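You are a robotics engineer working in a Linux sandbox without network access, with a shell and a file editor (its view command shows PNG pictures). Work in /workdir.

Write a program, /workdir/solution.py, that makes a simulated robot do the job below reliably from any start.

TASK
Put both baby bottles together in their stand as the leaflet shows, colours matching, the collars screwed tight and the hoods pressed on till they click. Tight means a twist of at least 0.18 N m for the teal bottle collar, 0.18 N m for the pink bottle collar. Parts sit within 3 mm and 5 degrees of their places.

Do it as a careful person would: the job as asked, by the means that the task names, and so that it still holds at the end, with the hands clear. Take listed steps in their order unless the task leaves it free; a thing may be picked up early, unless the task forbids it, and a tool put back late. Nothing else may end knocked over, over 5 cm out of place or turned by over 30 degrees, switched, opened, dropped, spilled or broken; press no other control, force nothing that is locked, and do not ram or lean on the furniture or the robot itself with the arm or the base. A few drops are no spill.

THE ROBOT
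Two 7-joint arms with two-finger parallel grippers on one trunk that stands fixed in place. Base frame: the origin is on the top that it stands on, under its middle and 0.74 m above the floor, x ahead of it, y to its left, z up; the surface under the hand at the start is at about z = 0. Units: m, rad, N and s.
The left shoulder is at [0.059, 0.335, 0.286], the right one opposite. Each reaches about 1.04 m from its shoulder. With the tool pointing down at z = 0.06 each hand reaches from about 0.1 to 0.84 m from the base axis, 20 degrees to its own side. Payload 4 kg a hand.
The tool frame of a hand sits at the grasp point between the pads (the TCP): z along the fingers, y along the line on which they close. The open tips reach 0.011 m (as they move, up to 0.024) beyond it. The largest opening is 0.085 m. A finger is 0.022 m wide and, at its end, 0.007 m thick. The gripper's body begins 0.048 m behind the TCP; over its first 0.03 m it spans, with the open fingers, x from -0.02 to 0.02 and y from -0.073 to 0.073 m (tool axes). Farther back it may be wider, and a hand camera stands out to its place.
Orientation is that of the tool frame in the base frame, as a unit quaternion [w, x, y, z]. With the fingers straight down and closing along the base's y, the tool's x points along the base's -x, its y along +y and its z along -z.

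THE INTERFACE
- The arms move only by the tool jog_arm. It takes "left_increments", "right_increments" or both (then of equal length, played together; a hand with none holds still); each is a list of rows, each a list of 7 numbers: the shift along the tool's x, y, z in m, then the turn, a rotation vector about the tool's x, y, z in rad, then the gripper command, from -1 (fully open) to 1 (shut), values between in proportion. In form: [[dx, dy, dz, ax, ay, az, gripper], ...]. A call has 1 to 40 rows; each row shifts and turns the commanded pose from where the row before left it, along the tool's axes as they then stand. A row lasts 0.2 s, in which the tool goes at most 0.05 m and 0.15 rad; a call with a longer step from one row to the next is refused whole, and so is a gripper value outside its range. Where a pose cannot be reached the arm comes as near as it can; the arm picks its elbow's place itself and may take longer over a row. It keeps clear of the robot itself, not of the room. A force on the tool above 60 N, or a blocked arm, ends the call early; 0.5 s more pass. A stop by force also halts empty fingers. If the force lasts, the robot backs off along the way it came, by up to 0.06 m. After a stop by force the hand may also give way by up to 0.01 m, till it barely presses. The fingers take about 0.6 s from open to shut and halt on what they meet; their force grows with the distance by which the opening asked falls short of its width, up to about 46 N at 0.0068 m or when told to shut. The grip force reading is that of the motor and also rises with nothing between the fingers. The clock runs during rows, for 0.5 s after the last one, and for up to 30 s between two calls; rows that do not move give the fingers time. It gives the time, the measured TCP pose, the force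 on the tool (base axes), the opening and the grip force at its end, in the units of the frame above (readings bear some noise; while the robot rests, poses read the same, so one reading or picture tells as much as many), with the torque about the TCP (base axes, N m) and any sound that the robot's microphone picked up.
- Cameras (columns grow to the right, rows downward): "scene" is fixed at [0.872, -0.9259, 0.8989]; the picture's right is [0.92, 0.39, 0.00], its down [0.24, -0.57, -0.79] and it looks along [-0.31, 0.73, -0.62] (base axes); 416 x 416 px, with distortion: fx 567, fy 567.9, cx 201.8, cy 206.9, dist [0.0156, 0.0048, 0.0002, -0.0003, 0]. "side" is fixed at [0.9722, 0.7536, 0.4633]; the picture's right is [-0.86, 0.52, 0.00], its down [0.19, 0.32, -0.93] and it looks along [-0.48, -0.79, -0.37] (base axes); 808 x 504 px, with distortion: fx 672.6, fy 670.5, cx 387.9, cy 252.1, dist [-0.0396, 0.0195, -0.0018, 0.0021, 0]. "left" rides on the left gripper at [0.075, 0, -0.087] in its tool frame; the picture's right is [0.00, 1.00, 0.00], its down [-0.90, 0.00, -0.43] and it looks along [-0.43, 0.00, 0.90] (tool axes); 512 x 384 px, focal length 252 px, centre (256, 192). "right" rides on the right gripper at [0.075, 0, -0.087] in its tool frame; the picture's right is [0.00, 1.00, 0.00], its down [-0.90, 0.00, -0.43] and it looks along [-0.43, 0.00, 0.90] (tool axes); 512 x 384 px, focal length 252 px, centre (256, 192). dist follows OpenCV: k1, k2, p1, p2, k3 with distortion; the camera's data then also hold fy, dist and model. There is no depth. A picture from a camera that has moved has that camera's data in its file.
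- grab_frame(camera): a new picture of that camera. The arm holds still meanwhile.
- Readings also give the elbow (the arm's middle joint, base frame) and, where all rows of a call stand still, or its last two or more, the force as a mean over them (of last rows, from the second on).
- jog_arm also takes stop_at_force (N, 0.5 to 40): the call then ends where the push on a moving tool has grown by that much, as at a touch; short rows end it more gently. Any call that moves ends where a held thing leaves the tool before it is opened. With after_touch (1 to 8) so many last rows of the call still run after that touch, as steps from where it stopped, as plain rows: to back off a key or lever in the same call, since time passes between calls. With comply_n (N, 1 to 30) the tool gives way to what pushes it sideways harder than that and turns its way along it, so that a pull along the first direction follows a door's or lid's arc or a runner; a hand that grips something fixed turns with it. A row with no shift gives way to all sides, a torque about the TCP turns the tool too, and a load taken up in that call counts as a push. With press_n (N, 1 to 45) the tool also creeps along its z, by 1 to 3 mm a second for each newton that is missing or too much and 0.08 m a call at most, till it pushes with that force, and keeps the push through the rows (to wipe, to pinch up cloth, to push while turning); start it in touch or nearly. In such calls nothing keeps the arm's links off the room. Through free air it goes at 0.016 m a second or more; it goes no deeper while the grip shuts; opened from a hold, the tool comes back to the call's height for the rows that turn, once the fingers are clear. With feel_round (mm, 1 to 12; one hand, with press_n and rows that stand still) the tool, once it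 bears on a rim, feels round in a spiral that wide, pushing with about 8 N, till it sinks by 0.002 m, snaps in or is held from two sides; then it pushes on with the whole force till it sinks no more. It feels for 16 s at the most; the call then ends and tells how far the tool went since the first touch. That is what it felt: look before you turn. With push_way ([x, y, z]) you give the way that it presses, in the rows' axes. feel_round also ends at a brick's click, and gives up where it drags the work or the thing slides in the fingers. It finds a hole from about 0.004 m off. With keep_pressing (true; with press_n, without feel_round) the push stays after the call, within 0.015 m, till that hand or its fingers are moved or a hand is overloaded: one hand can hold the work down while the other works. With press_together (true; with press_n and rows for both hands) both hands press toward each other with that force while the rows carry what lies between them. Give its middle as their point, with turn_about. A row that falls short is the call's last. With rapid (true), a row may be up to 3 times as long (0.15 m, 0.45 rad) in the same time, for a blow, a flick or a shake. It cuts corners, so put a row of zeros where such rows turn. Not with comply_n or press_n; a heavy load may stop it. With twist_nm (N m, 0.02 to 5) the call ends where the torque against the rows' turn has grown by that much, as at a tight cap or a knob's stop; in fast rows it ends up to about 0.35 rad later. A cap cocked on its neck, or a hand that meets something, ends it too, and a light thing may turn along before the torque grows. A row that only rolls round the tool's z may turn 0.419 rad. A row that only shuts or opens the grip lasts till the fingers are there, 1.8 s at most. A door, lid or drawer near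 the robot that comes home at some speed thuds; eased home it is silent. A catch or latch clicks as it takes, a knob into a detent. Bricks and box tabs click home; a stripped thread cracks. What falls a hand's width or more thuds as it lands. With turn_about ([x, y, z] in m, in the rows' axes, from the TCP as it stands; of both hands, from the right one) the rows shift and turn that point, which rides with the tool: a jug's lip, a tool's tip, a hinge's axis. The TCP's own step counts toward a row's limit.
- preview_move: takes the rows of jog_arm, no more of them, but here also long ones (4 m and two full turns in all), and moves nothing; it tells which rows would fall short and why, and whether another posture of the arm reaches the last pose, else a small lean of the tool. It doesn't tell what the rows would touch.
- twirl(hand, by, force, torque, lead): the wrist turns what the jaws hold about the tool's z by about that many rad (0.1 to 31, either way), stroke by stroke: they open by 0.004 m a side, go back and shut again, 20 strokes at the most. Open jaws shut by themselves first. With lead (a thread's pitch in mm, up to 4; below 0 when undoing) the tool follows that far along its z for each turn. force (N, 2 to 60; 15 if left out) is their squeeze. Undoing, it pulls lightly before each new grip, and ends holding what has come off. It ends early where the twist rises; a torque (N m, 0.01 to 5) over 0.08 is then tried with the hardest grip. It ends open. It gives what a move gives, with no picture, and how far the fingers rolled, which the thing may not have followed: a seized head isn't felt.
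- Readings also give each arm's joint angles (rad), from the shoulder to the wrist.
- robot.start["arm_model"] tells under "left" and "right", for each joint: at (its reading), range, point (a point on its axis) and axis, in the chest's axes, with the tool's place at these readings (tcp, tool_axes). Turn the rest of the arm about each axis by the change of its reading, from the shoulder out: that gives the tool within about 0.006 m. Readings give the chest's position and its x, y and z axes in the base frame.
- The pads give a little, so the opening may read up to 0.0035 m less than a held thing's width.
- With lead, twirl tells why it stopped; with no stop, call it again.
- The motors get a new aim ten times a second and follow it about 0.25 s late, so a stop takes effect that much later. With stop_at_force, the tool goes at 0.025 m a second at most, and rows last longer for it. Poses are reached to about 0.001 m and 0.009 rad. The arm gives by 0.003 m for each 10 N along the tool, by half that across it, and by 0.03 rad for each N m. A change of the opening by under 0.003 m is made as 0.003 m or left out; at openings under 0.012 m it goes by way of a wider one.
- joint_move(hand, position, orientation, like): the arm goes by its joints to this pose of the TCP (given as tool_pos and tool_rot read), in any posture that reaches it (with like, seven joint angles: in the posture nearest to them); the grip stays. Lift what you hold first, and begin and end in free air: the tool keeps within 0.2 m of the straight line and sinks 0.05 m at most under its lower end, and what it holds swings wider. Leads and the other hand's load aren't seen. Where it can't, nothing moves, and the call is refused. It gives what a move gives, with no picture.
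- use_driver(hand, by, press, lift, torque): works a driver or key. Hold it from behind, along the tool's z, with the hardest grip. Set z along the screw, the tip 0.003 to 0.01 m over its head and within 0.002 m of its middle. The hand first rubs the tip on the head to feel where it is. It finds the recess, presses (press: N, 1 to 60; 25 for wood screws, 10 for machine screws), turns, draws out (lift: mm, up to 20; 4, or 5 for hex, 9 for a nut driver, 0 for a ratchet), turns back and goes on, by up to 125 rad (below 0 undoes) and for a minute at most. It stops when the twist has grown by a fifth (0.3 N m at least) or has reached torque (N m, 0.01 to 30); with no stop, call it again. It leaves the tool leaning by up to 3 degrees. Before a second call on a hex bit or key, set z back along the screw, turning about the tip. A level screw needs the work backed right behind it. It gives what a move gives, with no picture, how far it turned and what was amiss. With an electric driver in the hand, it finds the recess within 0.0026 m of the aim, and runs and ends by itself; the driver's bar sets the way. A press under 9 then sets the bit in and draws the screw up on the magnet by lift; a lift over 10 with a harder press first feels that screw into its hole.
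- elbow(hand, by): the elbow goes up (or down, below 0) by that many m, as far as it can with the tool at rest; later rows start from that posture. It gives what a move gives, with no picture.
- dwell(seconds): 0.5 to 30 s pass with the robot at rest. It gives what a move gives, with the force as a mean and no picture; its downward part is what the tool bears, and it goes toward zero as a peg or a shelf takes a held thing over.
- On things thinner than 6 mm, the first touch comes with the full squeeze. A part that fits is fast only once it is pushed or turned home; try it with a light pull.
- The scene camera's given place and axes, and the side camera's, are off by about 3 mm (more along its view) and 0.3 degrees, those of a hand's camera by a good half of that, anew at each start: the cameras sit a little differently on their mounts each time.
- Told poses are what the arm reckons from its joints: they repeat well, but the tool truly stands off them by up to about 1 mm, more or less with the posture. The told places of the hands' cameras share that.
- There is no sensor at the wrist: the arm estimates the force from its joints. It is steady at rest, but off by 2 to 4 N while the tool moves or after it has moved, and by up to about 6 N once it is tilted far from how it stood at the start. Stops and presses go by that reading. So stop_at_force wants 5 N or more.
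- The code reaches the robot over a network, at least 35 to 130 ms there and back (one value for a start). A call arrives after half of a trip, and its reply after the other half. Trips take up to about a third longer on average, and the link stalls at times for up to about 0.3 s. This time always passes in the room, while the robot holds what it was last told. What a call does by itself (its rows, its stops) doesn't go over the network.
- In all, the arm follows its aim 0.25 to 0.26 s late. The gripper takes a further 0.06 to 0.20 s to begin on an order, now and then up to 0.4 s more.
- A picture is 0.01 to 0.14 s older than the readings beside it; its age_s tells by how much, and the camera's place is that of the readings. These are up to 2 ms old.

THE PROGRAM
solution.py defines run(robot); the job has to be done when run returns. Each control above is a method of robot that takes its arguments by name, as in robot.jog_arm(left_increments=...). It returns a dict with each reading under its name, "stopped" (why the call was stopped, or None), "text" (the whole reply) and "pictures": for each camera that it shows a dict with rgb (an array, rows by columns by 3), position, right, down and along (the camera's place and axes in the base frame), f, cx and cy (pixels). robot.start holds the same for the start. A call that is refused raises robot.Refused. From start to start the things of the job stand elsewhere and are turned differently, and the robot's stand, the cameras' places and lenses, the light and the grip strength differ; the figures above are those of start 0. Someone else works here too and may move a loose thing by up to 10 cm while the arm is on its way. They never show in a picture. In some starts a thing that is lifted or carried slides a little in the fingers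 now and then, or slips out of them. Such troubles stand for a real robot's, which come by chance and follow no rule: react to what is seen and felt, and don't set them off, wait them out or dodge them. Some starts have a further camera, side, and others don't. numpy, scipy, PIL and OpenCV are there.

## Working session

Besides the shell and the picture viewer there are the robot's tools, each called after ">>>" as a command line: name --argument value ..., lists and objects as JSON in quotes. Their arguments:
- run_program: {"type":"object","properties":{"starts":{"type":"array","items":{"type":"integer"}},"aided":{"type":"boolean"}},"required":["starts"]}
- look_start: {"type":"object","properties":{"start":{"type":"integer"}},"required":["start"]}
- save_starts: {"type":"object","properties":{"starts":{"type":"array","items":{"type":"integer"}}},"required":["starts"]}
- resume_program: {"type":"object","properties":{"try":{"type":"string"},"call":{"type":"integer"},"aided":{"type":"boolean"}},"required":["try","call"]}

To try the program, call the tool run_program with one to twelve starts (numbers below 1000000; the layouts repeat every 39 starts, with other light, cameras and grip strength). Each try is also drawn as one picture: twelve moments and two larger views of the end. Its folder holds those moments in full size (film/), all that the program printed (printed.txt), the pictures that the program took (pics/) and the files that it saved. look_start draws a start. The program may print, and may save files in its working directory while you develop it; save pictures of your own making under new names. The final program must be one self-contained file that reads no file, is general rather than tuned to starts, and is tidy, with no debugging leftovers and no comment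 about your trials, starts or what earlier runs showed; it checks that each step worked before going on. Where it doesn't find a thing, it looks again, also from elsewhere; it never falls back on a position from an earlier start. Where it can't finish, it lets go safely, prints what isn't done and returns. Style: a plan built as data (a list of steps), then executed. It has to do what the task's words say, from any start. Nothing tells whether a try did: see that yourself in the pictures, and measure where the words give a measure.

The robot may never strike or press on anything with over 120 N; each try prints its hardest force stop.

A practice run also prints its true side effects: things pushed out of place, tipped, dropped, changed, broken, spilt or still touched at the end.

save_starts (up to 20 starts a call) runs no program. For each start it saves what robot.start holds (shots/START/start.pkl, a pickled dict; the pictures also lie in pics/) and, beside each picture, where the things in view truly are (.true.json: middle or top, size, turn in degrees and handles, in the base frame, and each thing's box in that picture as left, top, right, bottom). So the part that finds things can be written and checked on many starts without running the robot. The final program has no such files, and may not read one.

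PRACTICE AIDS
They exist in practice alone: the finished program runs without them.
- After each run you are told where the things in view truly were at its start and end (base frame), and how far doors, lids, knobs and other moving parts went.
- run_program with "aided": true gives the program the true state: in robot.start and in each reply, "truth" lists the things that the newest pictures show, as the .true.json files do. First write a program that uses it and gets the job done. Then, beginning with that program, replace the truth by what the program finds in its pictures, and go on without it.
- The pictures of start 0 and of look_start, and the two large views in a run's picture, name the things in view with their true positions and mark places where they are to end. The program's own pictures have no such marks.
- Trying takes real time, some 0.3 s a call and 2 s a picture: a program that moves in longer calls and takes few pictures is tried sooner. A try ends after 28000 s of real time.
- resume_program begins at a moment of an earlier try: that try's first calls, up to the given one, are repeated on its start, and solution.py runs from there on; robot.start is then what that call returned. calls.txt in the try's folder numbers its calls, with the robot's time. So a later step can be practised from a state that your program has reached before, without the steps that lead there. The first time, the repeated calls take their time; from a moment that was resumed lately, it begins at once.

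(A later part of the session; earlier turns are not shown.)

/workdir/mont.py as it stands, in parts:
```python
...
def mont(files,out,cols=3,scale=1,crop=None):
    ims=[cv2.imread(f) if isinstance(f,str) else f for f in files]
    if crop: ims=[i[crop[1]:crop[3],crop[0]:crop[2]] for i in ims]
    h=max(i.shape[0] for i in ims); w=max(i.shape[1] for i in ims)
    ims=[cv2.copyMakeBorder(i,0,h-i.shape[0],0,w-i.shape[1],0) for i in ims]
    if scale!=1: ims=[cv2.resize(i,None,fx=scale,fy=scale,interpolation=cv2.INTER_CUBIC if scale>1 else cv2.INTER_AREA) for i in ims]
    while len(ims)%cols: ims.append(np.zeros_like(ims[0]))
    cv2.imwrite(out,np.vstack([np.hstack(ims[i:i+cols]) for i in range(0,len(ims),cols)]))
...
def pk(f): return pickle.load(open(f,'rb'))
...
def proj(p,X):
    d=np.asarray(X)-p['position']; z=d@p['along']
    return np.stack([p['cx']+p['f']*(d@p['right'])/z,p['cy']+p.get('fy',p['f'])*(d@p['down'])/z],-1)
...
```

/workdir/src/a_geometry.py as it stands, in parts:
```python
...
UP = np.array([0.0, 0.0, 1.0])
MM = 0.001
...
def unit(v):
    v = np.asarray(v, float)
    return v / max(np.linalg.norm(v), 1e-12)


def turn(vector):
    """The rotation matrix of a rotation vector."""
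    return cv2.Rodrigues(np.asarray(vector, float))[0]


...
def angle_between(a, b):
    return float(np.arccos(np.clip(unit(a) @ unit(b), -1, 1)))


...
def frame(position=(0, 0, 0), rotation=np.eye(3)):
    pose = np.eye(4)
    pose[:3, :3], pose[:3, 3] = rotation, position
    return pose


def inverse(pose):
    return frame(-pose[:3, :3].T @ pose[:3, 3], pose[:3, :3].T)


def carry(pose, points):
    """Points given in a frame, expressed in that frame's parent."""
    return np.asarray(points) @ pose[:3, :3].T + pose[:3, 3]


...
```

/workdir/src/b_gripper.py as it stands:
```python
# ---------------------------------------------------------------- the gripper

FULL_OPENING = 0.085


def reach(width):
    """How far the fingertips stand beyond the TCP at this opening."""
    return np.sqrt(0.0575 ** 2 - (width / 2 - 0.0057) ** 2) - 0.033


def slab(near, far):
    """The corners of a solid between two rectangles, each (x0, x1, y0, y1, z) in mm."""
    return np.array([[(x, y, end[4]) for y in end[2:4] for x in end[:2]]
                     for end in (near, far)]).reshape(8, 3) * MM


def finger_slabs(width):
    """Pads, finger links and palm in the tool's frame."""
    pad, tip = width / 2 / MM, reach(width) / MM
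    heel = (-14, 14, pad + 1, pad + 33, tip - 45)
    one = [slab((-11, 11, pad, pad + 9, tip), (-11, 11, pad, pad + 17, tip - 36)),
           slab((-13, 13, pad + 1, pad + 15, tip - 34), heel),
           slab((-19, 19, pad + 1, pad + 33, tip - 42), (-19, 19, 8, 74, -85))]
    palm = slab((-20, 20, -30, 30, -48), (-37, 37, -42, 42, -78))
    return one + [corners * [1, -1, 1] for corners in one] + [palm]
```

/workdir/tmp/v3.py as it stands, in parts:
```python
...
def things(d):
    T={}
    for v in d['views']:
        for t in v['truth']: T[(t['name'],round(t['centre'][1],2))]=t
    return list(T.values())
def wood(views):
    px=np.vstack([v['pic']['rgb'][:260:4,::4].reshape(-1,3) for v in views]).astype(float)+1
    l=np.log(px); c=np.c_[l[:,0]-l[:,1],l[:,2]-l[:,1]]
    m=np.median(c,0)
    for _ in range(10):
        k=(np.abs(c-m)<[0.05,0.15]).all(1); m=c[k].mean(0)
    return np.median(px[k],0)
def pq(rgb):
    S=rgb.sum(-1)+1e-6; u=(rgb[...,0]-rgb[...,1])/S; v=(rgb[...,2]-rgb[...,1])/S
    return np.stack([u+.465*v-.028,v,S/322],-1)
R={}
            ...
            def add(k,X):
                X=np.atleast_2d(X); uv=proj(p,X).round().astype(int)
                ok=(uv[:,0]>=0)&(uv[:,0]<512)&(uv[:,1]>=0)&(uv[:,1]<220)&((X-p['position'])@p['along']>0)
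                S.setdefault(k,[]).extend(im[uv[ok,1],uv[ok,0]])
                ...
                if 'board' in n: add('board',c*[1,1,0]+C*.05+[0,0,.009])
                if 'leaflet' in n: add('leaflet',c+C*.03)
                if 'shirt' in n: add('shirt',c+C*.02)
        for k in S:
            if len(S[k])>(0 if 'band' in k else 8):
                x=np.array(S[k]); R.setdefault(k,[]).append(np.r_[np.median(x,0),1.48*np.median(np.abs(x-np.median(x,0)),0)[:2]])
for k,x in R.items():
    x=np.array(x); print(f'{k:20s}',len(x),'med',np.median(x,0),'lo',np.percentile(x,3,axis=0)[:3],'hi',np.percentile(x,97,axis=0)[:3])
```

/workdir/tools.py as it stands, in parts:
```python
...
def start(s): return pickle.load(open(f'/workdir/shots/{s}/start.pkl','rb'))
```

```bash
cd /workdir && cat > tmp/v4.py <<'E'
src=open('tmp/v3.py').read().split('R={}')[0]; exec(src)
rows=[]
for s in range(39):
    d=pk(f'data/survey_{s}.pkl'); T=things(d)
    out=[]
    for side in('left','right'):
        V=[v for v in d['views'] if v['side']==side]
        w=wood(V); g=np.array([145,113,64])/w
        # paper: brightest low-saturation cluster
        im=np.vstack([pq(cv2.GaussianBlur(v['pic']['rgb'].astype(np.float32),(0,0),1)*g)[:220].reshape(-1,3) for v in V])
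        k=(np.abs(im[:,0]+.02)<.025)&(im[:,1]>-.085)&(im[:,2]>.9)
        X=np.array([(x,y,0) for x in np.arange(.4,.64,.01) for y in np.arange(-.3,.3,.01)])
        px=[]
        for v in V:
            uv=proj(v['pic'],X).round().astype(int); ok=(uv[:,0]>=0)&(uv[:,0]<512)&(uv[:,1]>=0)&(uv[:,1]<220)
            px.append(v['pic']['rgb'][uv[ok,1],uv[ok,0]])
        px=pq(np.vstack(px)*g)
        out.append(np.r_[np.median(im[k],0)[:2],np.median(px,0)[:2]])
    rows.append(np.r_[s,out[0],out[1]])
print((np.array(rows)*([1]+[1000]*8)).round().astype(int))
E
python3 tmp/v4.py
```

```text
[[   0  -23  -44    3 -145  -26  -80    8 -190]
 [   1  -28  -55   -1 -147  -31  -74    0 -189]
 [   2  -32  -75    0 -143  -33  -83    4 -176]
 [   3  -30  -72    2 -152  -31  -80   -4 -162]
 [   4  -26  -67    1 -144  -28  -73    4 -180]
 [   5  -24  -52    3 -141  -30  -75    4 -196]
 [   6  -27  -48   -3 -147  -26  -67    3 -198]
 [   7  -22  -50    3 -140  -28  -75    4 -209]
 [   8  -11  -55   -3 -116  -26  -82   10 -211]
 [   9  -25  -59    2 -146  -26  -68    4 -200]
 [  10  -32  -66   -2 -138  -28  -83   11 -183]
 [  11  -22  -41   -2 -156  -11  -61    4 -184]
 [  12  -28  -64    0 -150  -25  -76    7 -193]
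 [  13  -21  -44   -1 -133   -6  -65    0 -169]
 [  14  -28  -64    1 -153  -28  -71    3 -170]
 [  15  -13  -26    3 -137  -22  -65    1 -207]
 [  16  -27  -48    0 -145   -7  -63    1 -162]
 [  17  -23  -47    2 -153  -27  -68   -1 -200]
 [  18  -31  -72   -2 -147  -30  -83    8 -194]
 [  19  -25  -52    1 -143  -27  -73    4 -187]
 [  20  -31  -73    1 -143  -30  -69    6 -168]
 [  21  -28  -54    0 -135  -29  -82    7 -183]
 [  22  -26  -62    2 -150  -29  -75    1 -206]
 [  23  -16  -28   -2 -134  -24  -63   -5 -213]
 [  24  -24  -52    2 -142  -28  -72    2 -198]
 [  25  -20  -36    0 -152  -24  -68    0 -198]
 [  26  -20  -45    2 -153  -26  -67   -2 -199]
 [  27  -26  -53    1 -151  -29  -68   -1 -175]
 [  28  -26  -55   -2 -142  -27  -75    3 -173]
 [  29  -11  -13    2 -136  -22  -65    4 -223]
 [  30  -25  -57    3 -153  -25  -73    1 -163]
 [  31  -14  -30    0 -160   -9  -44    4 -180]
 [  32  -21  -51    5 -156  -35   -9  -34 -114]
 [  33  -30  -75    3 -143  -30  -77    4 -176]
 [  34  -16  -30    3 -137  -26  -67   -3 -213]
 [  35  -28  -58   -1 -145  -30  -73   -1 -190]
 [  36  -23  -52    2 -145  -26  -75    4 -200]
 [  37  -29  -68    0 -149  -28  -75    8 -186]
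 [  38  -26  -57    2 -147  -28  -78    7 -209]]
```

```bash
cd /workdir && python3 - <<'E'
s=open('tmp/v3.py').read()
a=s.index('def wood'); b=s.index('def pq')
s=s[:a]+'''def wood(V):
    X=np.array([(x,y,0) for x in np.arange(.35,.64,.005) for y in np.arange(-.35,.35,.005)])
    px=[]
    for v in V:
        uv=proj(v['pic'],X).round().astype(int); ok=(uv[:,0]>=0)&(uv[:,0]<512)&(uv[:,1]>=0)&(uv[:,1]<220)
        px.append(v['pic']['rgb'][uv[ok,1],uv[ok,0]])
    l=np.log(np.vstack(px)+1.); m=l.mean(1,keepdims=True)
    return np.exp(np.median(l-m,0)+np.median(m))
'''+s[b:]
s=s.replace("R.setdefault(k,[]).append(np.r_[np.median(x,0),","R.setdefault(k,[]).append(np.r_[np.median(x,0),").replace("R.setdefault(k,[])","R.setdefault(k,[])")
s=s.replace("if 'leaflet' in n: add('leaflet',c+C*.03)","if 'leaflet' in n: y=np.radians(t['yaw']-90); e=np.array([np.cos(y),np.sin(y),0]); add('leaflet',c*[1,1,0]+e*.07+[0,0,.04]+np.linspace(-.2,.2,40)[:,None]*np.cross(e,UP))")
s=s.replace("if 'shirt' in n:","if 'bin' in n: add('bin',c+[.1,0,.036]+np.linspace(-.08,.08,20)[:,None]*[0,1,0])\n                if 'shirt' in n:")
s=s.replace("        for k in S:\n            if len","        S={k+(' '+side[0] if k in('stand','board','leaflet','bottle nipple','glass') else ''):x for k,x in S.items()}\n        for k in S:\n            if len")
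open('tmp/v3.py','w').write(s)
E
python3 tmp/v3.py | sort
```

```text
bin                  33 med [-0.06  -0.101  0.673  0.015  0.036] lo [-0.07  -0.264  0.252] hi [-0.052 -0.051  1.144]
board l              39 med [-0.004 -0.129  1.113  0.004  0.009] lo [-0.01  -0.138  1.017] hi [-0.001 -0.086  1.196]
board r              39 med [-0.005 -0.096  1.23   0.005  0.011] lo [-0.014 -0.123  1.15 ] hi [ 0.002 -0.062  1.383]
bottle nipple l      34 med [-0.026 -0.141  1.193  0.003  0.013] lo [-0.029 -0.161  1.019] hi [-0.021 -0.114  1.299]
bottle nipple r      33 med [-0.025 -0.12   1.23   0.004  0.019] lo [-0.032 -0.144  1.03 ] hi [-0.019 -0.054  1.475]
bottle vent          75 med [-0.16   0.174  0.538  0.021  0.013] lo [-0.21   0.111  0.461] hi [-0.078  0.266  0.773]
glass l              32 med [-0.035 -0.055  1.15   0.011  0.006] lo [-0.043 -0.081  1.047] hi [-0.015 -0.01   1.279]
glass r              37 med [-0.031 -0.012  1.219  0.008  0.008] lo [-0.047 -0.06   1.063] hi [-0.015  0.036  1.42 ]
leaflet l            38 med [-0.007 -0.178  0.69   0.02   0.12 ] lo [-0.017 -0.241  0.584] hi [ 0.004 -0.089  0.901]
leaflet r            35 med [-0.013 -0.051  1.042  0.008  0.04 ] lo [-0.022 -0.09   0.907] hi [ 0.    -0.005  1.111]
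pink band            38 med [ 0.082 -0.035  1.147  0.008  0.002] lo [-0.028 -0.076  0.84 ] hi [0.14  0.025 1.406]
pink bottle collar   44 med [ 0.125 -0.006  1.222  0.007  0.004] lo [ 0.114 -0.038  1.109] hi [0.143 0.046 1.374]
pink bottle hood     30 med [ 0.053 -0.022  1.449  0.003  0.002] lo [ 0.045 -0.047  1.346] hi [0.07  0.038 1.676]
pink ring            78 med [ 0.074 -0.072  1.157  0.015  0.028] lo [ 0.044 -0.12   1.05 ] hi [ 0.095 -0.026  1.375]
shirt                34 med [ 0.086 -0.302  0.684  0.005  0.01 ] lo [ 0.073 -0.328  0.649] hi [ 0.099 -0.266  0.728]
stand l              39 med [ 0.006 -0.173  1.055  0.003  0.023] lo [ 0.001 -0.202  0.981] hi [ 0.01  -0.123  1.279]
stand r              39 med [ 0.002 -0.206  0.988  0.003  0.01 ] lo [-0.01  -0.221  0.942] hi [ 0.01  -0.175  1.134]
teal band            42 med [-0.151 -0.038  0.898  0.01   0.004] lo [-0.364 -0.101  0.571] hi [-0.027  0.017  1.316]
teal bottle collar   41 med [-0.279 -0.02   0.896  0.02   0.006] lo [-0.325 -0.07   0.724] hi [-0.142  0.044  1.201]
teal bottle hood     27 med [-0.12  -0.009  1.393  0.006  0.006] lo [-0.133 -0.053  1.157] hi [-0.097  0.041  1.497]
teal ring            78 med [-0.052 -0.104  0.971  0.027  0.022] lo [-0.109 -0.134  0.881] hi [-0.02  -0.059  1.164]
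woodraw              78 med [148.241 113.964  63.367] lo [116.166  86.778  39.906] hi [179.166 141.547  95.74 ]
```

```bash
cd /workdir && cat > src/c_things.py <<'E'
# ---------------------------------------------------------------- the things

@dataclass(frozen=True)
class Colour:
    """Ranges of tint (pink +, teal -, bare wood 0), of coolness and of brightness."""
    tint: tuple
    cool: tuple
    least_light: float
    leeway: tuple


COLOURS = {
    "pink": Colour((0.115, 0.30), (-0.05, 0.05), 0.3, (0.035, 0.06)),
    "teal": Colour((-0.50, -0.20), (-0.07, 0.04), 0.2, (0.08, 0.06)),
    "pink trim": Colour((0.09, 0.30), (-0.08, 0.05), 0.4, (0.04, 0.07)),
    "teal trim": Colour((-0.50, -0.10), (-0.11, 0.03), 0.3, (0.05, 0.07)),
    "pale pink": Colour((0.05, 0.065), (-0.04, 0.03), 0.7, (0.022, 0.045)),
    "pale teal": Colour((-0.135, -0.105), (-0.04, 0.03), 0.7, (0.04, 0.05)),
    "blue": Colour((-0.30, -0.05), (0.14, 0.50), 0.2, (0.08, 0.08)),
    "honey": Colour((-0.034, -0.025), (-0.16, -0.09), 0.7, (0.009, 0.035)),
    "clear": Colour((-0.045, -0.028), (-0.05, 0.03), 0.7, (0.018, 0.035)),
    "paper": Colour((-0.03, -0.015), (-0.05, 0.03), 0.6, (0.03, 0.035)),
    "wood": Colour((-0.012, 0.06), (-0.30, -0.10), 0.3, (0.015, 0.03)),
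}

SPOKES = np.array([(np.cos(a), np.sin(a), 0.0) for a in np.arange(36) * np.pi / 18])


def circle(radius, height):
    return (SPOKES * radius + UP * height) * MM


@dataclass
class Border:
    """A line on a thing's surface where a colour ends, or where a dark hollow begins."""
    points: np.ndarray
    outward: np.ndarray
    facing: np.ndarray
    colour: str
    hollow: bool = False


def band(radius, low, high, colour):
    return [Border(circle(radius, height), way * UP + 0 * SPOKES, SPOKES, colour)
            for height, way in ((low, -1), (high, 1))]


def ring(offset, inner, outer, height, colour):
    return [Border(circle(radius, height) + [offset, 0, 0], way * SPOKES, UP + 0 * SPOKES, colour)
            for radius, way in ((inner, -1), (outer, 1))]


def mouth(radius, height, way, colour):
    return Border(circle(radius, height), -SPOKES, way * UP + 0 * SPOKES, colour, hollow=True)


def sheet(corners, colour):
    """The four borders of a flat sheet whose corners run anticlockwise."""
    corners = np.array(corners)
    facing = unit(np.cross(corners[1] - corners[0], corners[2] - corners[1]))
    ones = np.ones((24, 1))
    return [Border(np.linspace(a, b, 26)[1:-1], ones * unit(np.cross(b - a, facing)),
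                   ones * facing, colour) for a, b in zip(corners, np.roll(corners, -1, 0))]


# Each part is a stack of convex solids, given by (radius, height) pairs in mm.
PROFILES = {
    "bottle": [[(25, 0), (26, 2), (26, 78), (21, 86)], [(20.5, 86), (20.5, 98)]],
    "vent": [[(5.3, 0), (5.3, 60)], [(13, 60), (17, 66.5)], [(20.5, 66.5), (20.5, 68.5)],
             [(8.3, 68.5), (8.3, 81)]],
    "nipple": [[(20.5, 0), (20.5, 3)], [(15.5, 3), (15.5, 14), (14, 20), (10.5, 25), (6, 28)],
               [(5.6, 28), (5.6, 37), (4, 40.5), (1, 42)]],
    "collar": [[(27.5, 0), (27.5, 15)], [(23.5, 15), (23.5, 21)]],
    "hood": [[(27.5, 0), (26.5, 15), (24.5, 30), (20, 41), (12, 48), (3, 50)]],
}
HOLE_OFFSET = {"pink": 0.055, "teal": -0.055}
STAND_SIZE = np.array([0.2, 0.088, 0.03])
BOARD_TOP, HOLDER_TOP, VENT_IN_HOLDER = 0.009, 0.082, 0.022
LEAFLET_FACE = [(0.0965, -0.21, 0.0), (0.0965, 0.21, 0.0),
                (-0.0755, 0.21, 0.265), (-0.0755, -0.21, 0.265)]


@dataclass(eq=False)
class Thing:
    """Something that is looked for; a part's pose has its origin at the foot, z up its axis."""
    kind: str
    name: str
    colour: str = None
    borders: list = field(default_factory=list)
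    pose: np.ndarray = None
    hidden_below: float = -1.0

    def __post_init__(self):
        self.profile = [np.array(solid) * MM for solid in PROFILES.get(self.kind, [])]
        self.solids = [np.vstack([circle(r, z) for r, z in solid])
                       for solid in PROFILES.get(self.kind, [])]
        self.height = max((solid[-1, 1] for solid in self.profile), default=0.0)
        self.radius = max((solid[:, 0].max() for solid in self.profile), default=0.0)

    @property
    def middle(self):
        return carry(self.pose, UP * self.height / 2)

    @property
    def tilt(self):
        return angle_between(self.pose[:3, 2], UP)


def make_stand():
    rings = [ring(offset, 28.5, 32, 30, f"{hue} trim") for hue, offset in HOLE_OFFSET.items()]
    return Thing("stand", "stand", borders=rings[0] + rings[1])


def make_leaflet():
    return Thing("leaflet", "leaflet", borders=sheet(LEAFLET_FACE, "paper"))


def make_part(kind, hue):
    colour = {"bottle": "clear", "vent": "blue", "nipple": "honey", "collar": hue,
              "hood": f"pale {hue}"}[kind]
    borders = {"bottle": band(26, 66, 78, f"{hue} trim"),
               "collar": [mouth(16.5, 21, 1, colour), mouth(23, 0, -1, colour)],
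               "hood": [mouth(24, 0, -1, colour)]}.get(kind, [])
    return Thing(kind, f"{hue} {kind}", colour, borders)
E
cat > src/d_sight.py <<'E'
# ---------------------------------------------------------------- pictures

WOOD = np.array([145.0, 113.0, 64.0])


def pinhole(local, focal, centre):
    return centre + focal * local[..., :2] / np.maximum(local[..., 2:], 1e-3)


class View:
    """One picture of a hand camera, with the tool's pose and the fingers masked out."""

    def __init__(self, picture, side, tool, width):
        self.side, self.tool, self.rgb = side, tool, picture["rgb"]
        axes = np.column_stack([picture[name] for name in ("right", "down", "along")])
        self.camera = frame(picture["position"], Rotation.from_matrix(axes).as_matrix())
        self.focal = picture["f"]
        self.centre = np.array([picture["cx"], picture["cy"]]) - 0.5
        covered = np.zeros(self.rgb.shape[:2], np.uint8)
        for corners in finger_slabs(width):
            fill_hull(covered, self.project(carry(tool, corners)))
        self.open = 1 - cv2.dilate(covered, np.ones((7, 7), np.uint8)).astype(np.float32)
        self.maps = {}

    def project(self, points):
        return pinhole(carry(inverse(self.camera), points), self.focal, self.centre)

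    def balance(self, gains):
        """Split the white-balanced picture into tint, coolness and brightness."""
        red, green, blue = cv2.split(cv2.GaussianBlur(self.rgb * np.float32(gains), (0, 0), 0.7))
        total = red + green + blue + 1
        cool = (blue - green) / total
        self.maps = {"tint": (red - green) / total + 0.465 * cool - 0.028, "cool": cool,
                     "light": total / np.float32(WOOD.sum())}
        self.maps["gloom"] = -3 * np.log(self.maps["light"] + 0.1)
        return self

    def remoteness(self, name):
        """How far each pixel is from a colour; about 1 where it stops passing for it."""
        if name not in self.maps:
            colour, maps = COLOURS[name], self.maps
            gaps = [(maps["tint"] - np.clip(maps["tint"], *colour.tint)) / colour.leeway[0],
                    (maps["cool"] - np.clip(maps["cool"], *colour.cool)) / colour.leeway[1],
                    np.maximum(1 - maps["light"] / colour.least_light, 0) / 0.25]
            self.maps[name] = np.minimum(np.sqrt(sum(gap ** 2 for gap in gaps)), 5)
        return self.maps[name]

    def share(self, name, points):
        """How much each point shows a colour, and whether it is in the open picture at all."""
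        pixels = self.project(points)
        return likeness(sample(self.remoteness(name), pixels)), sample(self.open, pixels)


def likeness(remoteness):
    return 1 / (1 + remoteness ** 4)


def fill_hull(image, pixels):
    cv2.fillConvexPoly(image, cv2.convexHull(np.int32(np.clip(pixels, -4e3, 4e3).round())), 1)


def sample(image, pixels):
    flat = np.float32(pixels).reshape(-1, 2)
    grid = np.resize(flat, (len(flat) // 1024 + 1, 1024, 2))
    values = cv2.remap(image, grid, None, cv2.INTER_LINEAR)
    return values.ravel()[:len(flat)].reshape(pixels.shape[:-1])


def white_balance(views):
    """The gains that give the table in front of the robot the colour of wood."""
    table = np.mgrid[0.35:0.64:0.005, -0.35:0.35:0.005, 0:1].reshape(3, -1).T
    seen = []
    for view in views:
        pixels = view.project(table)
        columns, rows = pixels[sample(view.open, pixels) > 0.99].astype(int).T
        seen.append(np.log(view.rgb[rows, columns] + 1.0))
    seen = np.vstack(seen)
    light = seen.mean(axis=1, keepdims=True)
    return WOOD / np.exp(np.median(seen - light, axis=0) + np.median(light))


def agreement(views, colour, points):
    """The mean share of a colour at points in space, over the views that see them."""
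    shares, seen = np.array([view.share(colour, points) for view in views]).swapaxes(0, 1)
    return (shares * seen).sum(axis=0) / (seen.sum(axis=0) + 0.5)


# ---------------------------------------------------------------- fitting outlines

@dataclass
class Trace:
    """Points of a thing that should lie on an edge in one picture."""
    points: np.ndarray
    pixels: np.ndarray
    normals: np.ndarray
    colour: str
    hollow: bool = False

    def only(self, keep):
        return Trace(self.points[keep], self.pixels[keep], self.normals[keep],
                     self.colour, self.hollow)


def quarter_turned(tangents):
    return tangents[:, ::-1] * [1, -1] / (np.linalg.norm(tangents, axis=1)[:, None] + 1e-9)


def within(hull, pixels):
    normals = quarter_turned(np.roll(hull, -1, axis=0) - hull)
    return (pixels @ normals.T - (hull * normals).sum(axis=1)).max(axis=1) < 0.5


def silhouette(thing, pose, view):
    """The rim of each solid as a camera sees it, less what the other solids cover."""
    hulls, rims = [], []
    for solid in thing.solids:
        points = carry(pose, solid)
        pixels = view.project(points)
        order = cv2.convexHull(np.float32(pixels), returnPoints=False).ravel()
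        hulls.append(pixels[order])
        loop = np.r_[order, order[0]]
        sides = np.diff(pixels[loop], axis=0)
        run = np.r_[0, np.cumsum(np.linalg.norm(sides, axis=1))]
        stops = np.arange(0, run[-1], max(3.0, run[-1] / 80))
        side = np.searchsorted(run, stops, "right") - 1
        part = ((stops - run[side]) / (run[side + 1] - run[side]))[:, None]
        rims.append(Trace(points[loop[side]] * (1 - part) + points[loop[side + 1]] * part,
                          pixels[loop[side]] + sides[side] * part,
                          quarter_turned(sides[side]), thing.colour))
    for rim, own in zip(rims, hulls):
        covered = [within(hull, rim.pixels + rim.normals) for hull in hulls if hull is not own]
        yield rim.only(~np.any(covered, axis=0)) if covered else rim


def traces(thing, pose, view):
    yield from silhouette(thing, pose, view)
    for border in thing.borders:
        points, facing = carry(pose, border.points), border.facing @ pose[:3, :3].T
        rays = view.camera[:3, 3] - points
        pixels = view.project(points)
        along = np.cross(border.outward @ pose[:3, :3].T, facing)
        normals = quarter_turned(view.project(points + along * MM) - pixels)
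        faces = (rays * facing).sum(axis=1) > 0.2 * np.linalg.norm(rays, axis=1)
        yield Trace(points, pixels, normals, border.colour, border.hollow).only(faces)


def find_edges(trace, view, span):
    """How far along its normal each point's edge lies, in pixels, and how clear it is."""
    steps = np.arange(-span - 2, span + 3)
    pixels = trace.pixels[:, None] + trace.normals[:, None] * steps[:, None]
    remote = sample(view.remoteness(trace.colour), pixels)
    signal = sample(view.maps["gloom"], pixels) if trace.hollow else remote
    rise = signal[:, 3:-1] - signal[:, 1:-3] + 0.5 * (signal[:, 4:] - signal[:, :-4])
    clarity = np.tanh(np.maximum(rise, 0) / 1.5) * sample(view.open, pixels)[:, 2:-2]
    clarity *= likeness(np.minimum(remote[:, :-4], remote[:, 1:-3]))
    peaks = (rise[:, 1:-1] >= rise[:, :-2]) & (rise[:, 1:-1] > rise[:, 2:])
    merit = clarity[:, 1:-1] * peaks * np.exp(-0.5 * (steps[3:-3] / span) ** 2)
    rows, best = np.arange(len(merit)), merit.argmax(axis=1) + 1
    before, at, after = (rise[rows, best + shift] for shift in (-1, 0, 1))
    fraction = np.clip(0.5 * (after - before) / np.maximum(2 * at - before - after, 1e-6), -1, 1)
    return best - span + fraction, clarity[rows, best] * peaks[rows, best - 1]


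def cover_of(view, others, thing, pose):
    """The pixels where something else stands in front of a thing."""
    cover = np.zeros(view.open.shape, np.uint8)
    eye = view.camera[:3, 3]
    distance = np.linalg.norm(carry(pose, UP * thing.height / 2) - eye)
    for other in others:
        if other is not thing and np.linalg.norm(other.middle - eye) < distance:
            for solid in other.solids:
                fill_hull(cover, view.project(carry(other.pose, solid)))
    return view.open * (1 - cv2.dilate(cover, np.ones((5, 5), np.uint8)))


def measure(thing, pose, view, visible, span):
    """The visible points of a thing, their normals, and the offset and clarity of their edges."""
    found = [(np.empty((0, 3)), np.empty((0, 2)), np.empty(0), np.empty(0))]
    for trace in traces(thing, pose, view):
        seen = sample(visible, trace.pixels) > 0.99
        trace = trace.only(seen & (trace.points[:, 2] > thing.hidden_below))
        if len(trace.points):
            found.append((trace.points, trace.normals, *find_edges(trace, view, span)))
    return [np.concatenate(column) for column in zip(*found)]


def slopes(view, points, normals, pivot):
    """Pixels along each normal for a shift of the points, and for a turn about the pivot."""
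    local = carry(inverse(view.camera), points)
    depth = np.maximum(local[:, 2:], 1e-3)
    pull = np.c_[normals, -(normals * local[:, :2]).sum(axis=1) / depth[:, 0]]
    pull = (view.focal * pull / depth) @ view.camera[:3, :3].T
    return np.c_[pull, np.cross(points - pivot, pull)]


@dataclass
class Fit:
    """A pose, the share of its outline that met an edge, and how many points that was."""
    pose: np.ndarray
    support: float
    points: float


def fit(thing, start, views, spread, others=(), spans=(10, 8, 6, 4, 4, 3, 3), axes=np.eye(3)):
    """Draw a thing's outline onto the edges in the views.

    spread tells how far it may shift along and turn about the given axes. Each view may
    also be a little out of place and show edges a little swollen.
    """
    pose, centre = start, UP * thing.height / 2
    views = [view for view in views if in_view(view, thing, start)]
    visible = [cover_of(view, others, thing, start) for view in views]
    basis = np.kron(np.eye(2), axes)
    stiffness = basis @ np.diag(1 / np.square(spread)) @ basis.T
    met = count = 0
    for span in spans:
        pivot = carry(pose, centre)
        moved = np.r_[pivot - carry(start, centre),
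                      cv2.Rodrigues(pose[:3, :3] @ start[:3, :3].T)[0].ravel()]
        matrix, vector, met, count = stiffness.copy(), -stiffness @ moved, 0, 0
        for view, mask in zip(views, visible):
            points, normals, offsets, clarity = measure(thing, pose, view, mask, span)
            rows = slopes(view, points, normals, pivot)
            rows = np.c_[rows, rows[:, :3] * 0.7 * MM, np.full(len(rows), 0.5)]
            weights = clarity / (1 + (3 * offsets / span) ** 2)
            full, pull = rows.T @ (rows * weights[:, None]), rows.T @ (weights * offsets)
            excuse = full[:6, 6:] @ np.linalg.inv(full[6:, 6:] + np.eye(4))
            matrix += full[:6, :6] - excuse @ full[6:, :6]
            vector += pull[:6] - excuse @ pull[6:]
            met, count = met + clarity @ (np.abs(offsets) < 2), count + len(offsets)
        step = np.linalg.solve(matrix, vector)
        rotation = turn(step[3:])
        pose = frame(pivot + step[:3] - rotation @ pivot, rotation) @ pose
    return Fit(pose, met / max(count, 1), met)


def in_view(view, thing, pose):
    points = np.vstack(thing.solids + [border.points for border in thing.borders])[::5]
    return sample(view.open, view.project(carry(pose, points))).mean() > 0.15
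E
cat > dev/lab.py <<'E'
import sys,glob,time; sys.path.insert(0,'/workdir')
from mont import *
import types
_src='\n\n'.join(open(f).read() for f in sorted(glob.glob('/workdir/src/*.py')))
open('/workdir/tmp/_all.py','w').write(_src); sys.path.insert(0,'/workdir/tmp')
from _all import *
np.set_printoptions(precision=3,suppress=True,linewidth=170)
def survey(s):
    d=pk(f'/workdir/data/survey_{s}.pkl')
    V=[View(v['pic'],v['side'],v['pose'],v['width']) for v in d['views']]
    for side in('left','right'):
        g=white_balance([v for v in V if v.side==side])
        for v in V:
            if v.side==side: v.balance(g)
    T={}
    for v in d['views']:
        for t in v['truth']: T[(t['name'],round(t['centre'][1],2))]=t
    return V,list(T.values())
def draw(view,things,scale=1,span=0,poses=None):
    im=cv2.resize(np.ascontiguousarray(view.rgb[:,:,::-1]),None,fx=scale,fy=scale,interpolation=cv2.INTER_CUBIC)
    for i,t in enumerate(things):
        pose=t.pose if poses is None else poses[i]
        if pose is None or not in_view(view,t,pose): continue
        for tr in traces(t,pose,view):
            tr=tr.only((sample(view.open,tr.pixels)>.99)&(tr.points[:,2]>t.hidden_below)) if len(tr.points) else tr
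            if not len(tr.points): continue
            for p in tr.pixels: cv2.circle(im,tuple(np.int32((p+.5)*scale)),1 if scale>1 else 0,(0,0,255),-1)
            if span:
                o,c=find_edges(tr,view,span)
                for p,w in zip(tr.pixels+tr.normals*o[:,None],c):
                    if w>.3: cv2.circle(im,tuple(np.int32((p+.5)*scale)),1,(0,255,0),-1)
    return im
def crops(V,t,size=90,scale=3,span=3):
    out=[]
    for v in V:
        c=v.project(t.middle)
        if not in_view(v,t,t.pose): continue
        im=cv2.copyMakeBorder(draw(v,[t],scale,span),*[400*scale]*4,0)
        x,y=np.int32((c+400-size/2)*scale); cr=im[y:y+size*scale,x:x+size*scale]
        if cr.shape[:2]==(size*scale,)*2: out.append(cr)
    return out
E
cat > tmp/v5.py <<'E'
from dev.lab import *
pal={"pink":(80,0,255),"teal":(160,160,0),"pale pink":(220,180,255),"pale teal":(255,255,150),"blue":(255,60,0),"honey":(0,255,255),"clear":(200,200,200),"wood":(20,50,70)}
ims=[]
for s,i in ((4,0),(29,1),(23,7),(31,6),(15,7),(8,2)):
    V,T=survey(s); v=V[i]
    out=sum(likeness(v.remoteness(k))[...,None]*np.array(c) for k,c in pal.items())*v.open[...,None]
    ims+= [np.ascontiguousarray(v.rgb[:270,:,::-1]),np.uint8(np.clip(out,0,255))[:270]]
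mont(ims,'tmp/a.png',cols=4)
E
python3 -m tmp.v5
```

```text
(no output)
```

View /workdir/tmp/a.png

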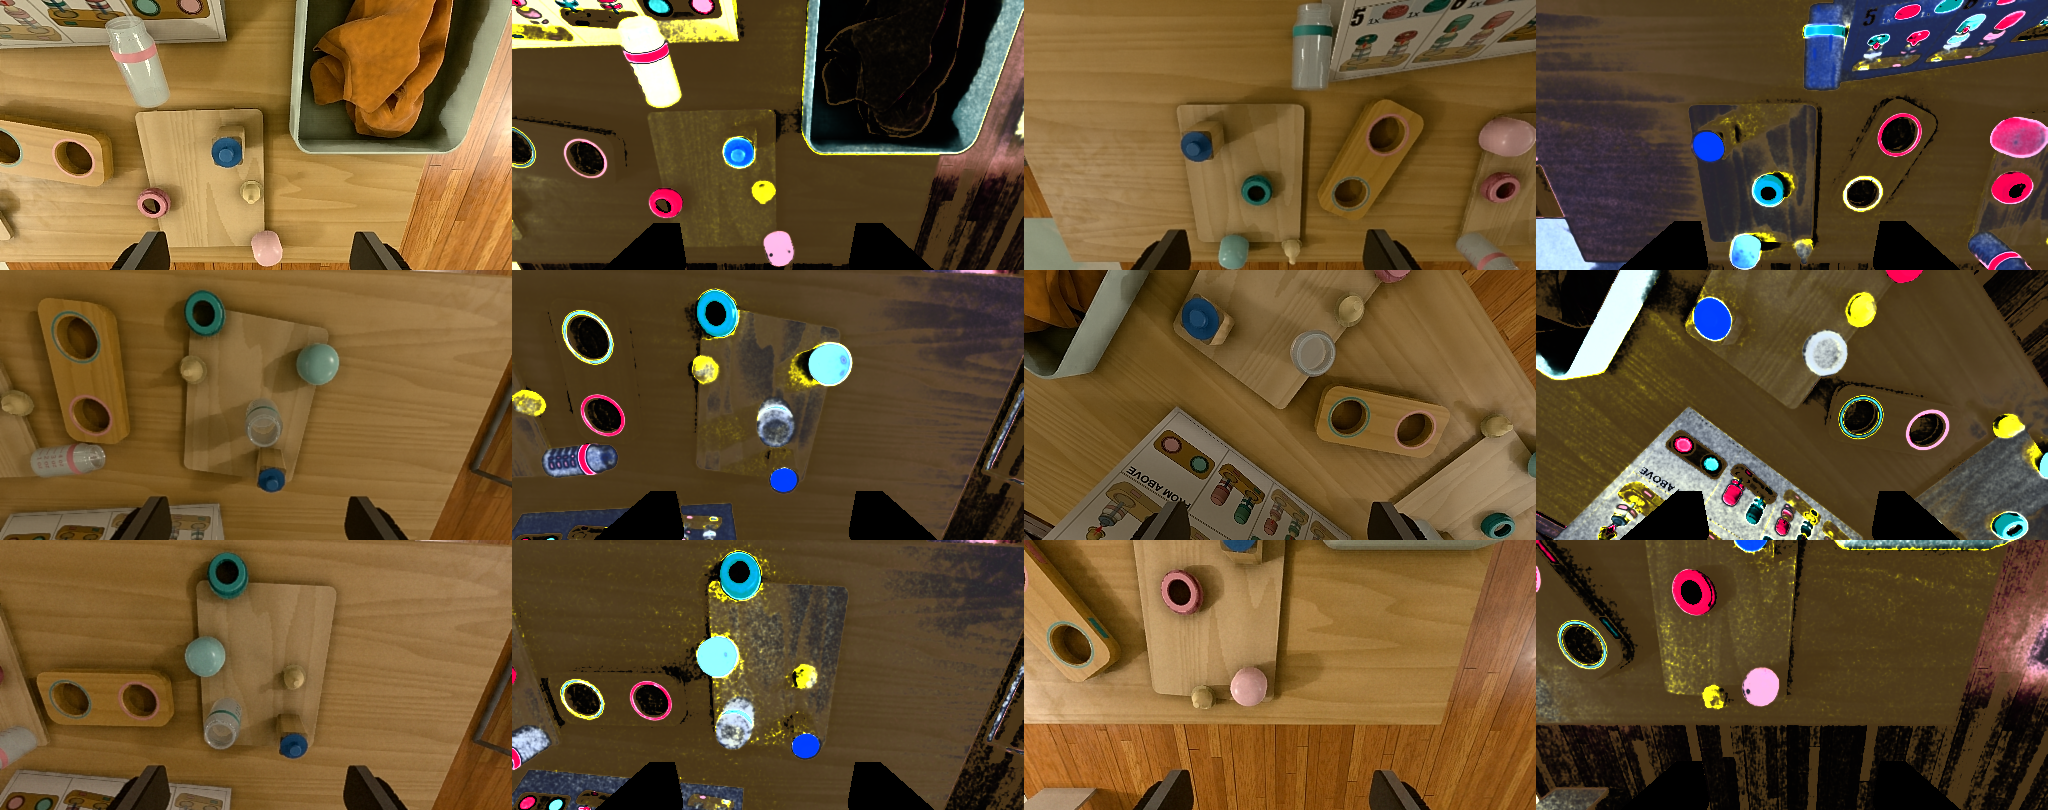

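```bash
cd /workdir && python3 - <<'E'
s=open('tmp/v3.py').read()
s=s.replace("w=wood(V); g=np.array([145,113,64])/w","""w=wood(V); g=np.array([145,113,64])/w
        raw=np.vstack([cv2.GaussianBlur(v['pic']['rgb'].astype(np.float32),(0,0),1.5)[:230:2,::2].reshape(-1,3) for v in V])
        im=pq(raw*g); k=(np.abs(im[:,0]+.025)<.02)&(im[:,1]>-.11)&(im[:,1]<.08)&(im[:,2]>.6)
        k&=im[:,1]>np.percentile(im[k,1],85)-.04
        n=np.median(raw[k]*g,0); n=n/n.mean(); R.setdefault('neutral',[]).append(pq(n*107))
        g=g*(np.array([1.04,1.02,.94])/n)""")
s=s.replace("for k,x in R.items():","for k,x in sorted(R.items()):")
open('tmp/v3b.py','w').write(s)
E
python3 tmp/v3b.py
```

```text
bin                  33 med [-0.068 -0.063  0.671  0.018  0.039] lo [-0.073 -0.265  0.246] hi [-0.06  -0.032  1.144]
board l              39 med [-0.019 -0.101  1.101  0.004  0.01 ] lo [-0.023 -0.117  1.006] hi [-0.014 -0.088  1.194]
board r              39 med [-0.021 -0.101  1.229  0.005  0.011] lo [-0.027 -0.12   1.139] hi [-0.007 -0.085  1.391]
bottle nipple l      34 med [-0.04  -0.114  1.179  0.003  0.015] lo [-0.046 -0.141  1.007] hi [-0.035 -0.103  1.295]
bottle nipple r      33 med [-0.041 -0.124  1.237  0.004  0.019] lo [-0.049 -0.155  1.03 ] hi [-0.029 -0.045  1.49 ]
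bottle vent          75 med [-0.148  0.199  0.556  0.019  0.013] lo [-0.177  0.155  0.478] hi [-0.097  0.226  0.76 ]
glass l              32 med [-0.042 -0.023  1.15   0.01   0.006] lo [-0.051 -0.03   1.048] hi [-0.031 -0.011  1.281]
glass r              37 med [-0.047 -0.025  1.222  0.009  0.008] lo [-0.053 -0.037  1.067] hi [-0.035 -0.015  1.439]
leaflet l            38 med [-0.026 -0.167  0.672  0.011  0.138] lo [-0.032 -0.237  0.573] hi [-0.015 -0.05   0.896]
leaflet r            35 med [-0.029 -0.054  1.046  0.007  0.04 ] lo [-0.032 -0.08   0.904] hi [-0.017 -0.03   1.114]
neutral              78 med [-0.025 -0.043  0.997] lo [-0.033 -0.082  0.997] hi [-0.011  0.016  0.997]
pink band            38 med [ 0.066 -0.013  1.143  0.008  0.003] lo [-0.032 -0.029  0.834] hi [0.124 0.011 1.405]
pink bottle collar   44 med [0.111 0.015 1.216 0.007 0.004] lo [0.102 0.01  1.101] hi [0.129 0.021 1.372]
pink bottle hood     30 med [0.042 0.007 1.447 0.003 0.003] lo [ 0.038 -0.001  1.347] hi [0.053 0.017 1.677]
pink ring            78 med [ 0.059 -0.055  1.149  0.016  0.028] lo [ 0.028 -0.113  1.04 ] hi [ 0.084 -0.022  1.368]
shirt                34 med [ 0.056 -0.306  0.658  0.004  0.012] lo [ 0.044 -0.336  0.612] hi [ 0.066 -0.258  0.72 ]
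stand l              39 med [-0.011 -0.156  1.04   0.003  0.025] lo [-0.021 -0.194  0.975] hi [-0.008 -0.106  1.266]
stand r              39 med [-0.014 -0.215  0.984  0.003  0.01 ] lo [-0.025 -0.245  0.934] hi [ 0.001 -0.176  1.151]
teal band            42 med [-0.152 -0.04   0.904  0.01   0.004] lo [-0.371 -0.069  0.575] hi [-0.05  -0.009  1.318]
teal bottle collar   41 med [-0.301 -0.014  0.907  0.019  0.006] lo [-0.334 -0.037  0.747] hi [-0.137  0.003  1.217]
teal bottle hood     27 med [-0.13  -0.011  1.396  0.006  0.006] lo [-0.137 -0.02   1.165] hi [-0.122 -0.006  1.495]
teal ring            78 med [-0.065 -0.092  0.97   0.025  0.024] lo [-0.12  -0.136  0.88 ] hi [-0.033 -0.056  1.162]
woodraw              78 med [148.241 113.964  63.367] lo [116.166  86.778  39.906] hi [179.166 141.547  95.74 ]
```

```bash
cd /workdir && python3 - <<'E'
s=open('src/d_sight.py').read()
a=s.index('    def balance(self'); b=s.index('    def remoteness')
s=s[:a]+'''    def develop(self, balance):
        """Split the picture into tint, coolness and brightness."""
        smooth = cv2.GaussianBlur(np.float32(self.rgb), (0, 0), 0.8)
        self.maps = dict(zip(("tint", "cool", "light"), balance.split(smooth)))
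        self.maps["gloom"] = -3 * np.log(self.maps["light"] + 0.1)
        return self

'''+s[b:]
a=s.index('def white_balance'); b=s.index('def agreement')
s=s[:a]+'''class Balance:
    """One camera's white balance: paper is to be grey, and the table to have no tint."""

    def __init__(self, views):
        table = np.mgrid[0.35:0.64:0.005, -0.35:0.35:0.005, 0:1].reshape(3, -1).T
        seen = []
        for view in views:
            pixels = view.project(table)
            columns, rows = pixels[sample(view.open, pixels) > 0.99].astype(int).T
            seen.append(np.log(view.rgb[rows, columns] + 1.0))
        seen = np.vstack(seen)
        level = seen.mean(axis=1, keepdims=True)
        self.wood = np.exp(np.median(seen - level, axis=0) + np.median(level))
        self.gains = np.array([1.39, 1.11, 0.7]) / self.wood
        colours = np.vstack([cv2.blur(view.rgb, (5, 5))[view.open > 0][::7] for view in views])
        tint, cool, light = self.split(colours)
        pale = (np.abs(tint + 0.025) < 0.02) & (np.abs(cool - 0.01) < 0.1) & (light > 0.6)
        if pale.sum() > 200:
            pale &= cool > np.percentile(cool[pale], 85) - 0.04
            self.gains = 1 / np.median(colours[pale], axis=0)

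    def split(self, colours):
        def hue(values):
            red, green, blue = np.moveaxis(np.float32(values * self.gains), -1, 0)
            total = red + green + blue + 0.01
            return (red - green + 0.465 * (blue - green)) / total, (blue - green) / total, total

        (tint, cool, total), (wood_tint, _, wood_total) = hue(colours), hue(self.wood)
        return tint - np.float32(wood_tint), cool, total / np.float32(wood_total)


'''+s[b:]
s=s.replace("WOOD = np.array([145.0, 113.0, 64.0])\n\n\n","")
open('src/d_sight.py','w').write(s)
s=open('dev/lab.py').read()
s=s.replace("g=white_balance(","g=Balance(").replace("v.balance(g)","v.develop(g)")
open('dev/lab.py','w').write(s)
E
cat > tmp/v6.py <<'E'
from dev.lab import *
R={}
C=SPOKES[::2]
for s in range(39):
    V0,T=survey(s)
    for side in('left','right'):
        S={}
        for v in V0:
            if v.side!=side: continue
            def add(k,X):
                uv=v.project(np.atleast_2d(X)); ok=sample(v.open,uv)>.99
                S.setdefault(k,[]).extend(np.array([sample(v.maps[m],uv) for m in('tint','cool','light')]).T[ok])
            eye=v.camera[:3,3]
            for t in T:
                c=np.array(t['centre']); n=t['name']; to=unit((eye-c)*[1,1,0])
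                if t.get('tilt',0)>3 or np.hypot(*(eye-c)[:2])>.3: continue
                if 'hood' in n: add(n,np.vstack([c+C*.02,c+C*.01]))
                if 'collar' in n: add(n,c+C*.021+[0,0,.008])
                if 'nipple' in n: add(n,np.vstack([c+C*.012-[0,0,.01],c+C*.006]))
                if 'vent' in n: add(n,c+C*.014+[0,0,.028])
                if 'baby bottle' in n and 'leaf' not in n and np.hypot(*(eye-c)[:2])>.12:
                    add('glass',c+C*.015-[0,0,.02]); add(n[:4]+' band',c+to*.026+[0,0,.023])
                if 'stand' in n:
                    y=np.radians(t['yaw']); e=np.array([np.cos(y),np.sin(y),0])
                    add('pink ring',c+e*.055+C*.0305+[0,0,.015]); add('teal ring',c-e*.055+C*.0305+[0,0,.015]); add('stand',c+C*.015+[0,0,.015])
                if 'board' in n: add('board',c*[1,1,0]+C*.05+[0,0,.009]); add('table',c*[1,1,0]+[-.15,0,0]+C*.01)
                if 'bin' in n: add('bin',c+[.1,0,.036]+np.linspace(-.08,.08,20)[:,None]*[0,1,0])
        for k in S:
            if len(S[k])>(0 if 'band' in k else 8):
                x=np.array(S[k]); R.setdefault(k,[]).append(np.r_[np.median(x,0),1.48*np.median(np.abs(x-np.median(x,0)),0)[:2]])
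for k,x in sorted(R.items()):
    x=np.array(x); print(f'{k:20s}',len(x),'med',np.median(x,0),'lo',np.percentile(x,3,axis=0)[:3],'hi',np.percentile(x,97,axis=0)[:3])
E
python3 -m tmp.v6
```

```text
bin                  30 med [-0.046 -0.016  0.917  0.007  0.014] lo [-0.058 -0.125  0.526] hi [-0.041 -0.006  1.156]
board                78 med [-0.003 -0.08   1.159  0.003  0.01 ] lo [-0.009 -0.097  1.043] hi [ 0.001 -0.064  1.341]
bottle nipple        59 med [-0.023 -0.097  1.201  0.003  0.017] lo [-0.028 -0.136  1.005] hi [-0.019 -0.078  1.394]
bottle vent          76 med [-0.113  0.229  0.595  0.017  0.015] lo [-0.14   0.186  0.505] hi [-0.07   0.261  0.788]
glass                63 med [-0.024 -0.     1.19   0.011  0.007] lo [-0.038 -0.018  1.07 ] hi [-0.011  0.022  1.313]
pink band            29 med [0.078 0.009 1.094 0.009 0.002] lo [ 0.006 -0.008  0.863] hi [0.121 0.03  1.317]
pink bottle collar   30 med [0.129 0.041 1.201 0.006 0.004] lo [0.118 0.036 1.11 ] hi [0.142 0.052 1.28 ]
pink bottle hood     26 med [0.062 0.034 1.456 0.003 0.003] lo [0.055 0.03  1.34 ] hi [0.068 0.047 1.56 ]
pink ring            64 med [ 0.074 -0.041  1.152  0.014  0.026] lo [ 0.049 -0.092  1.048] hi [ 0.089 -0.015  1.264]
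stand                64 med [ 0.    -0.174  1.004  0.003  0.012] lo [-0.007 -0.222  0.952] hi [ 0.005 -0.11   1.125]
table                78 med [-0.002 -0.151  0.911  0.003  0.016] lo [-0.017 -0.221  0.686] hi [ 0.005 -0.098  1.123]
teal band            35 med [-0.114 -0.013  0.906  0.023  0.006] lo [-0.221 -0.042  0.679] hi [-0.051  0.001  1.235]
teal bottle collar   32 med [-0.269  0.016  0.901  0.016  0.005] lo [-0.306  0.004  0.763] hi [-0.231  0.034  1.003]
teal bottle hood     24 med [-0.106  0.017  1.407  0.006  0.006] lo [-0.118  0.007  1.288] hi [-0.101  0.02   1.475]
teal ring            64 med [-0.047 -0.068  0.97   0.022  0.021] lo [-0.11  -0.131  0.896] hi [-0.026 -0.046  1.093]
```

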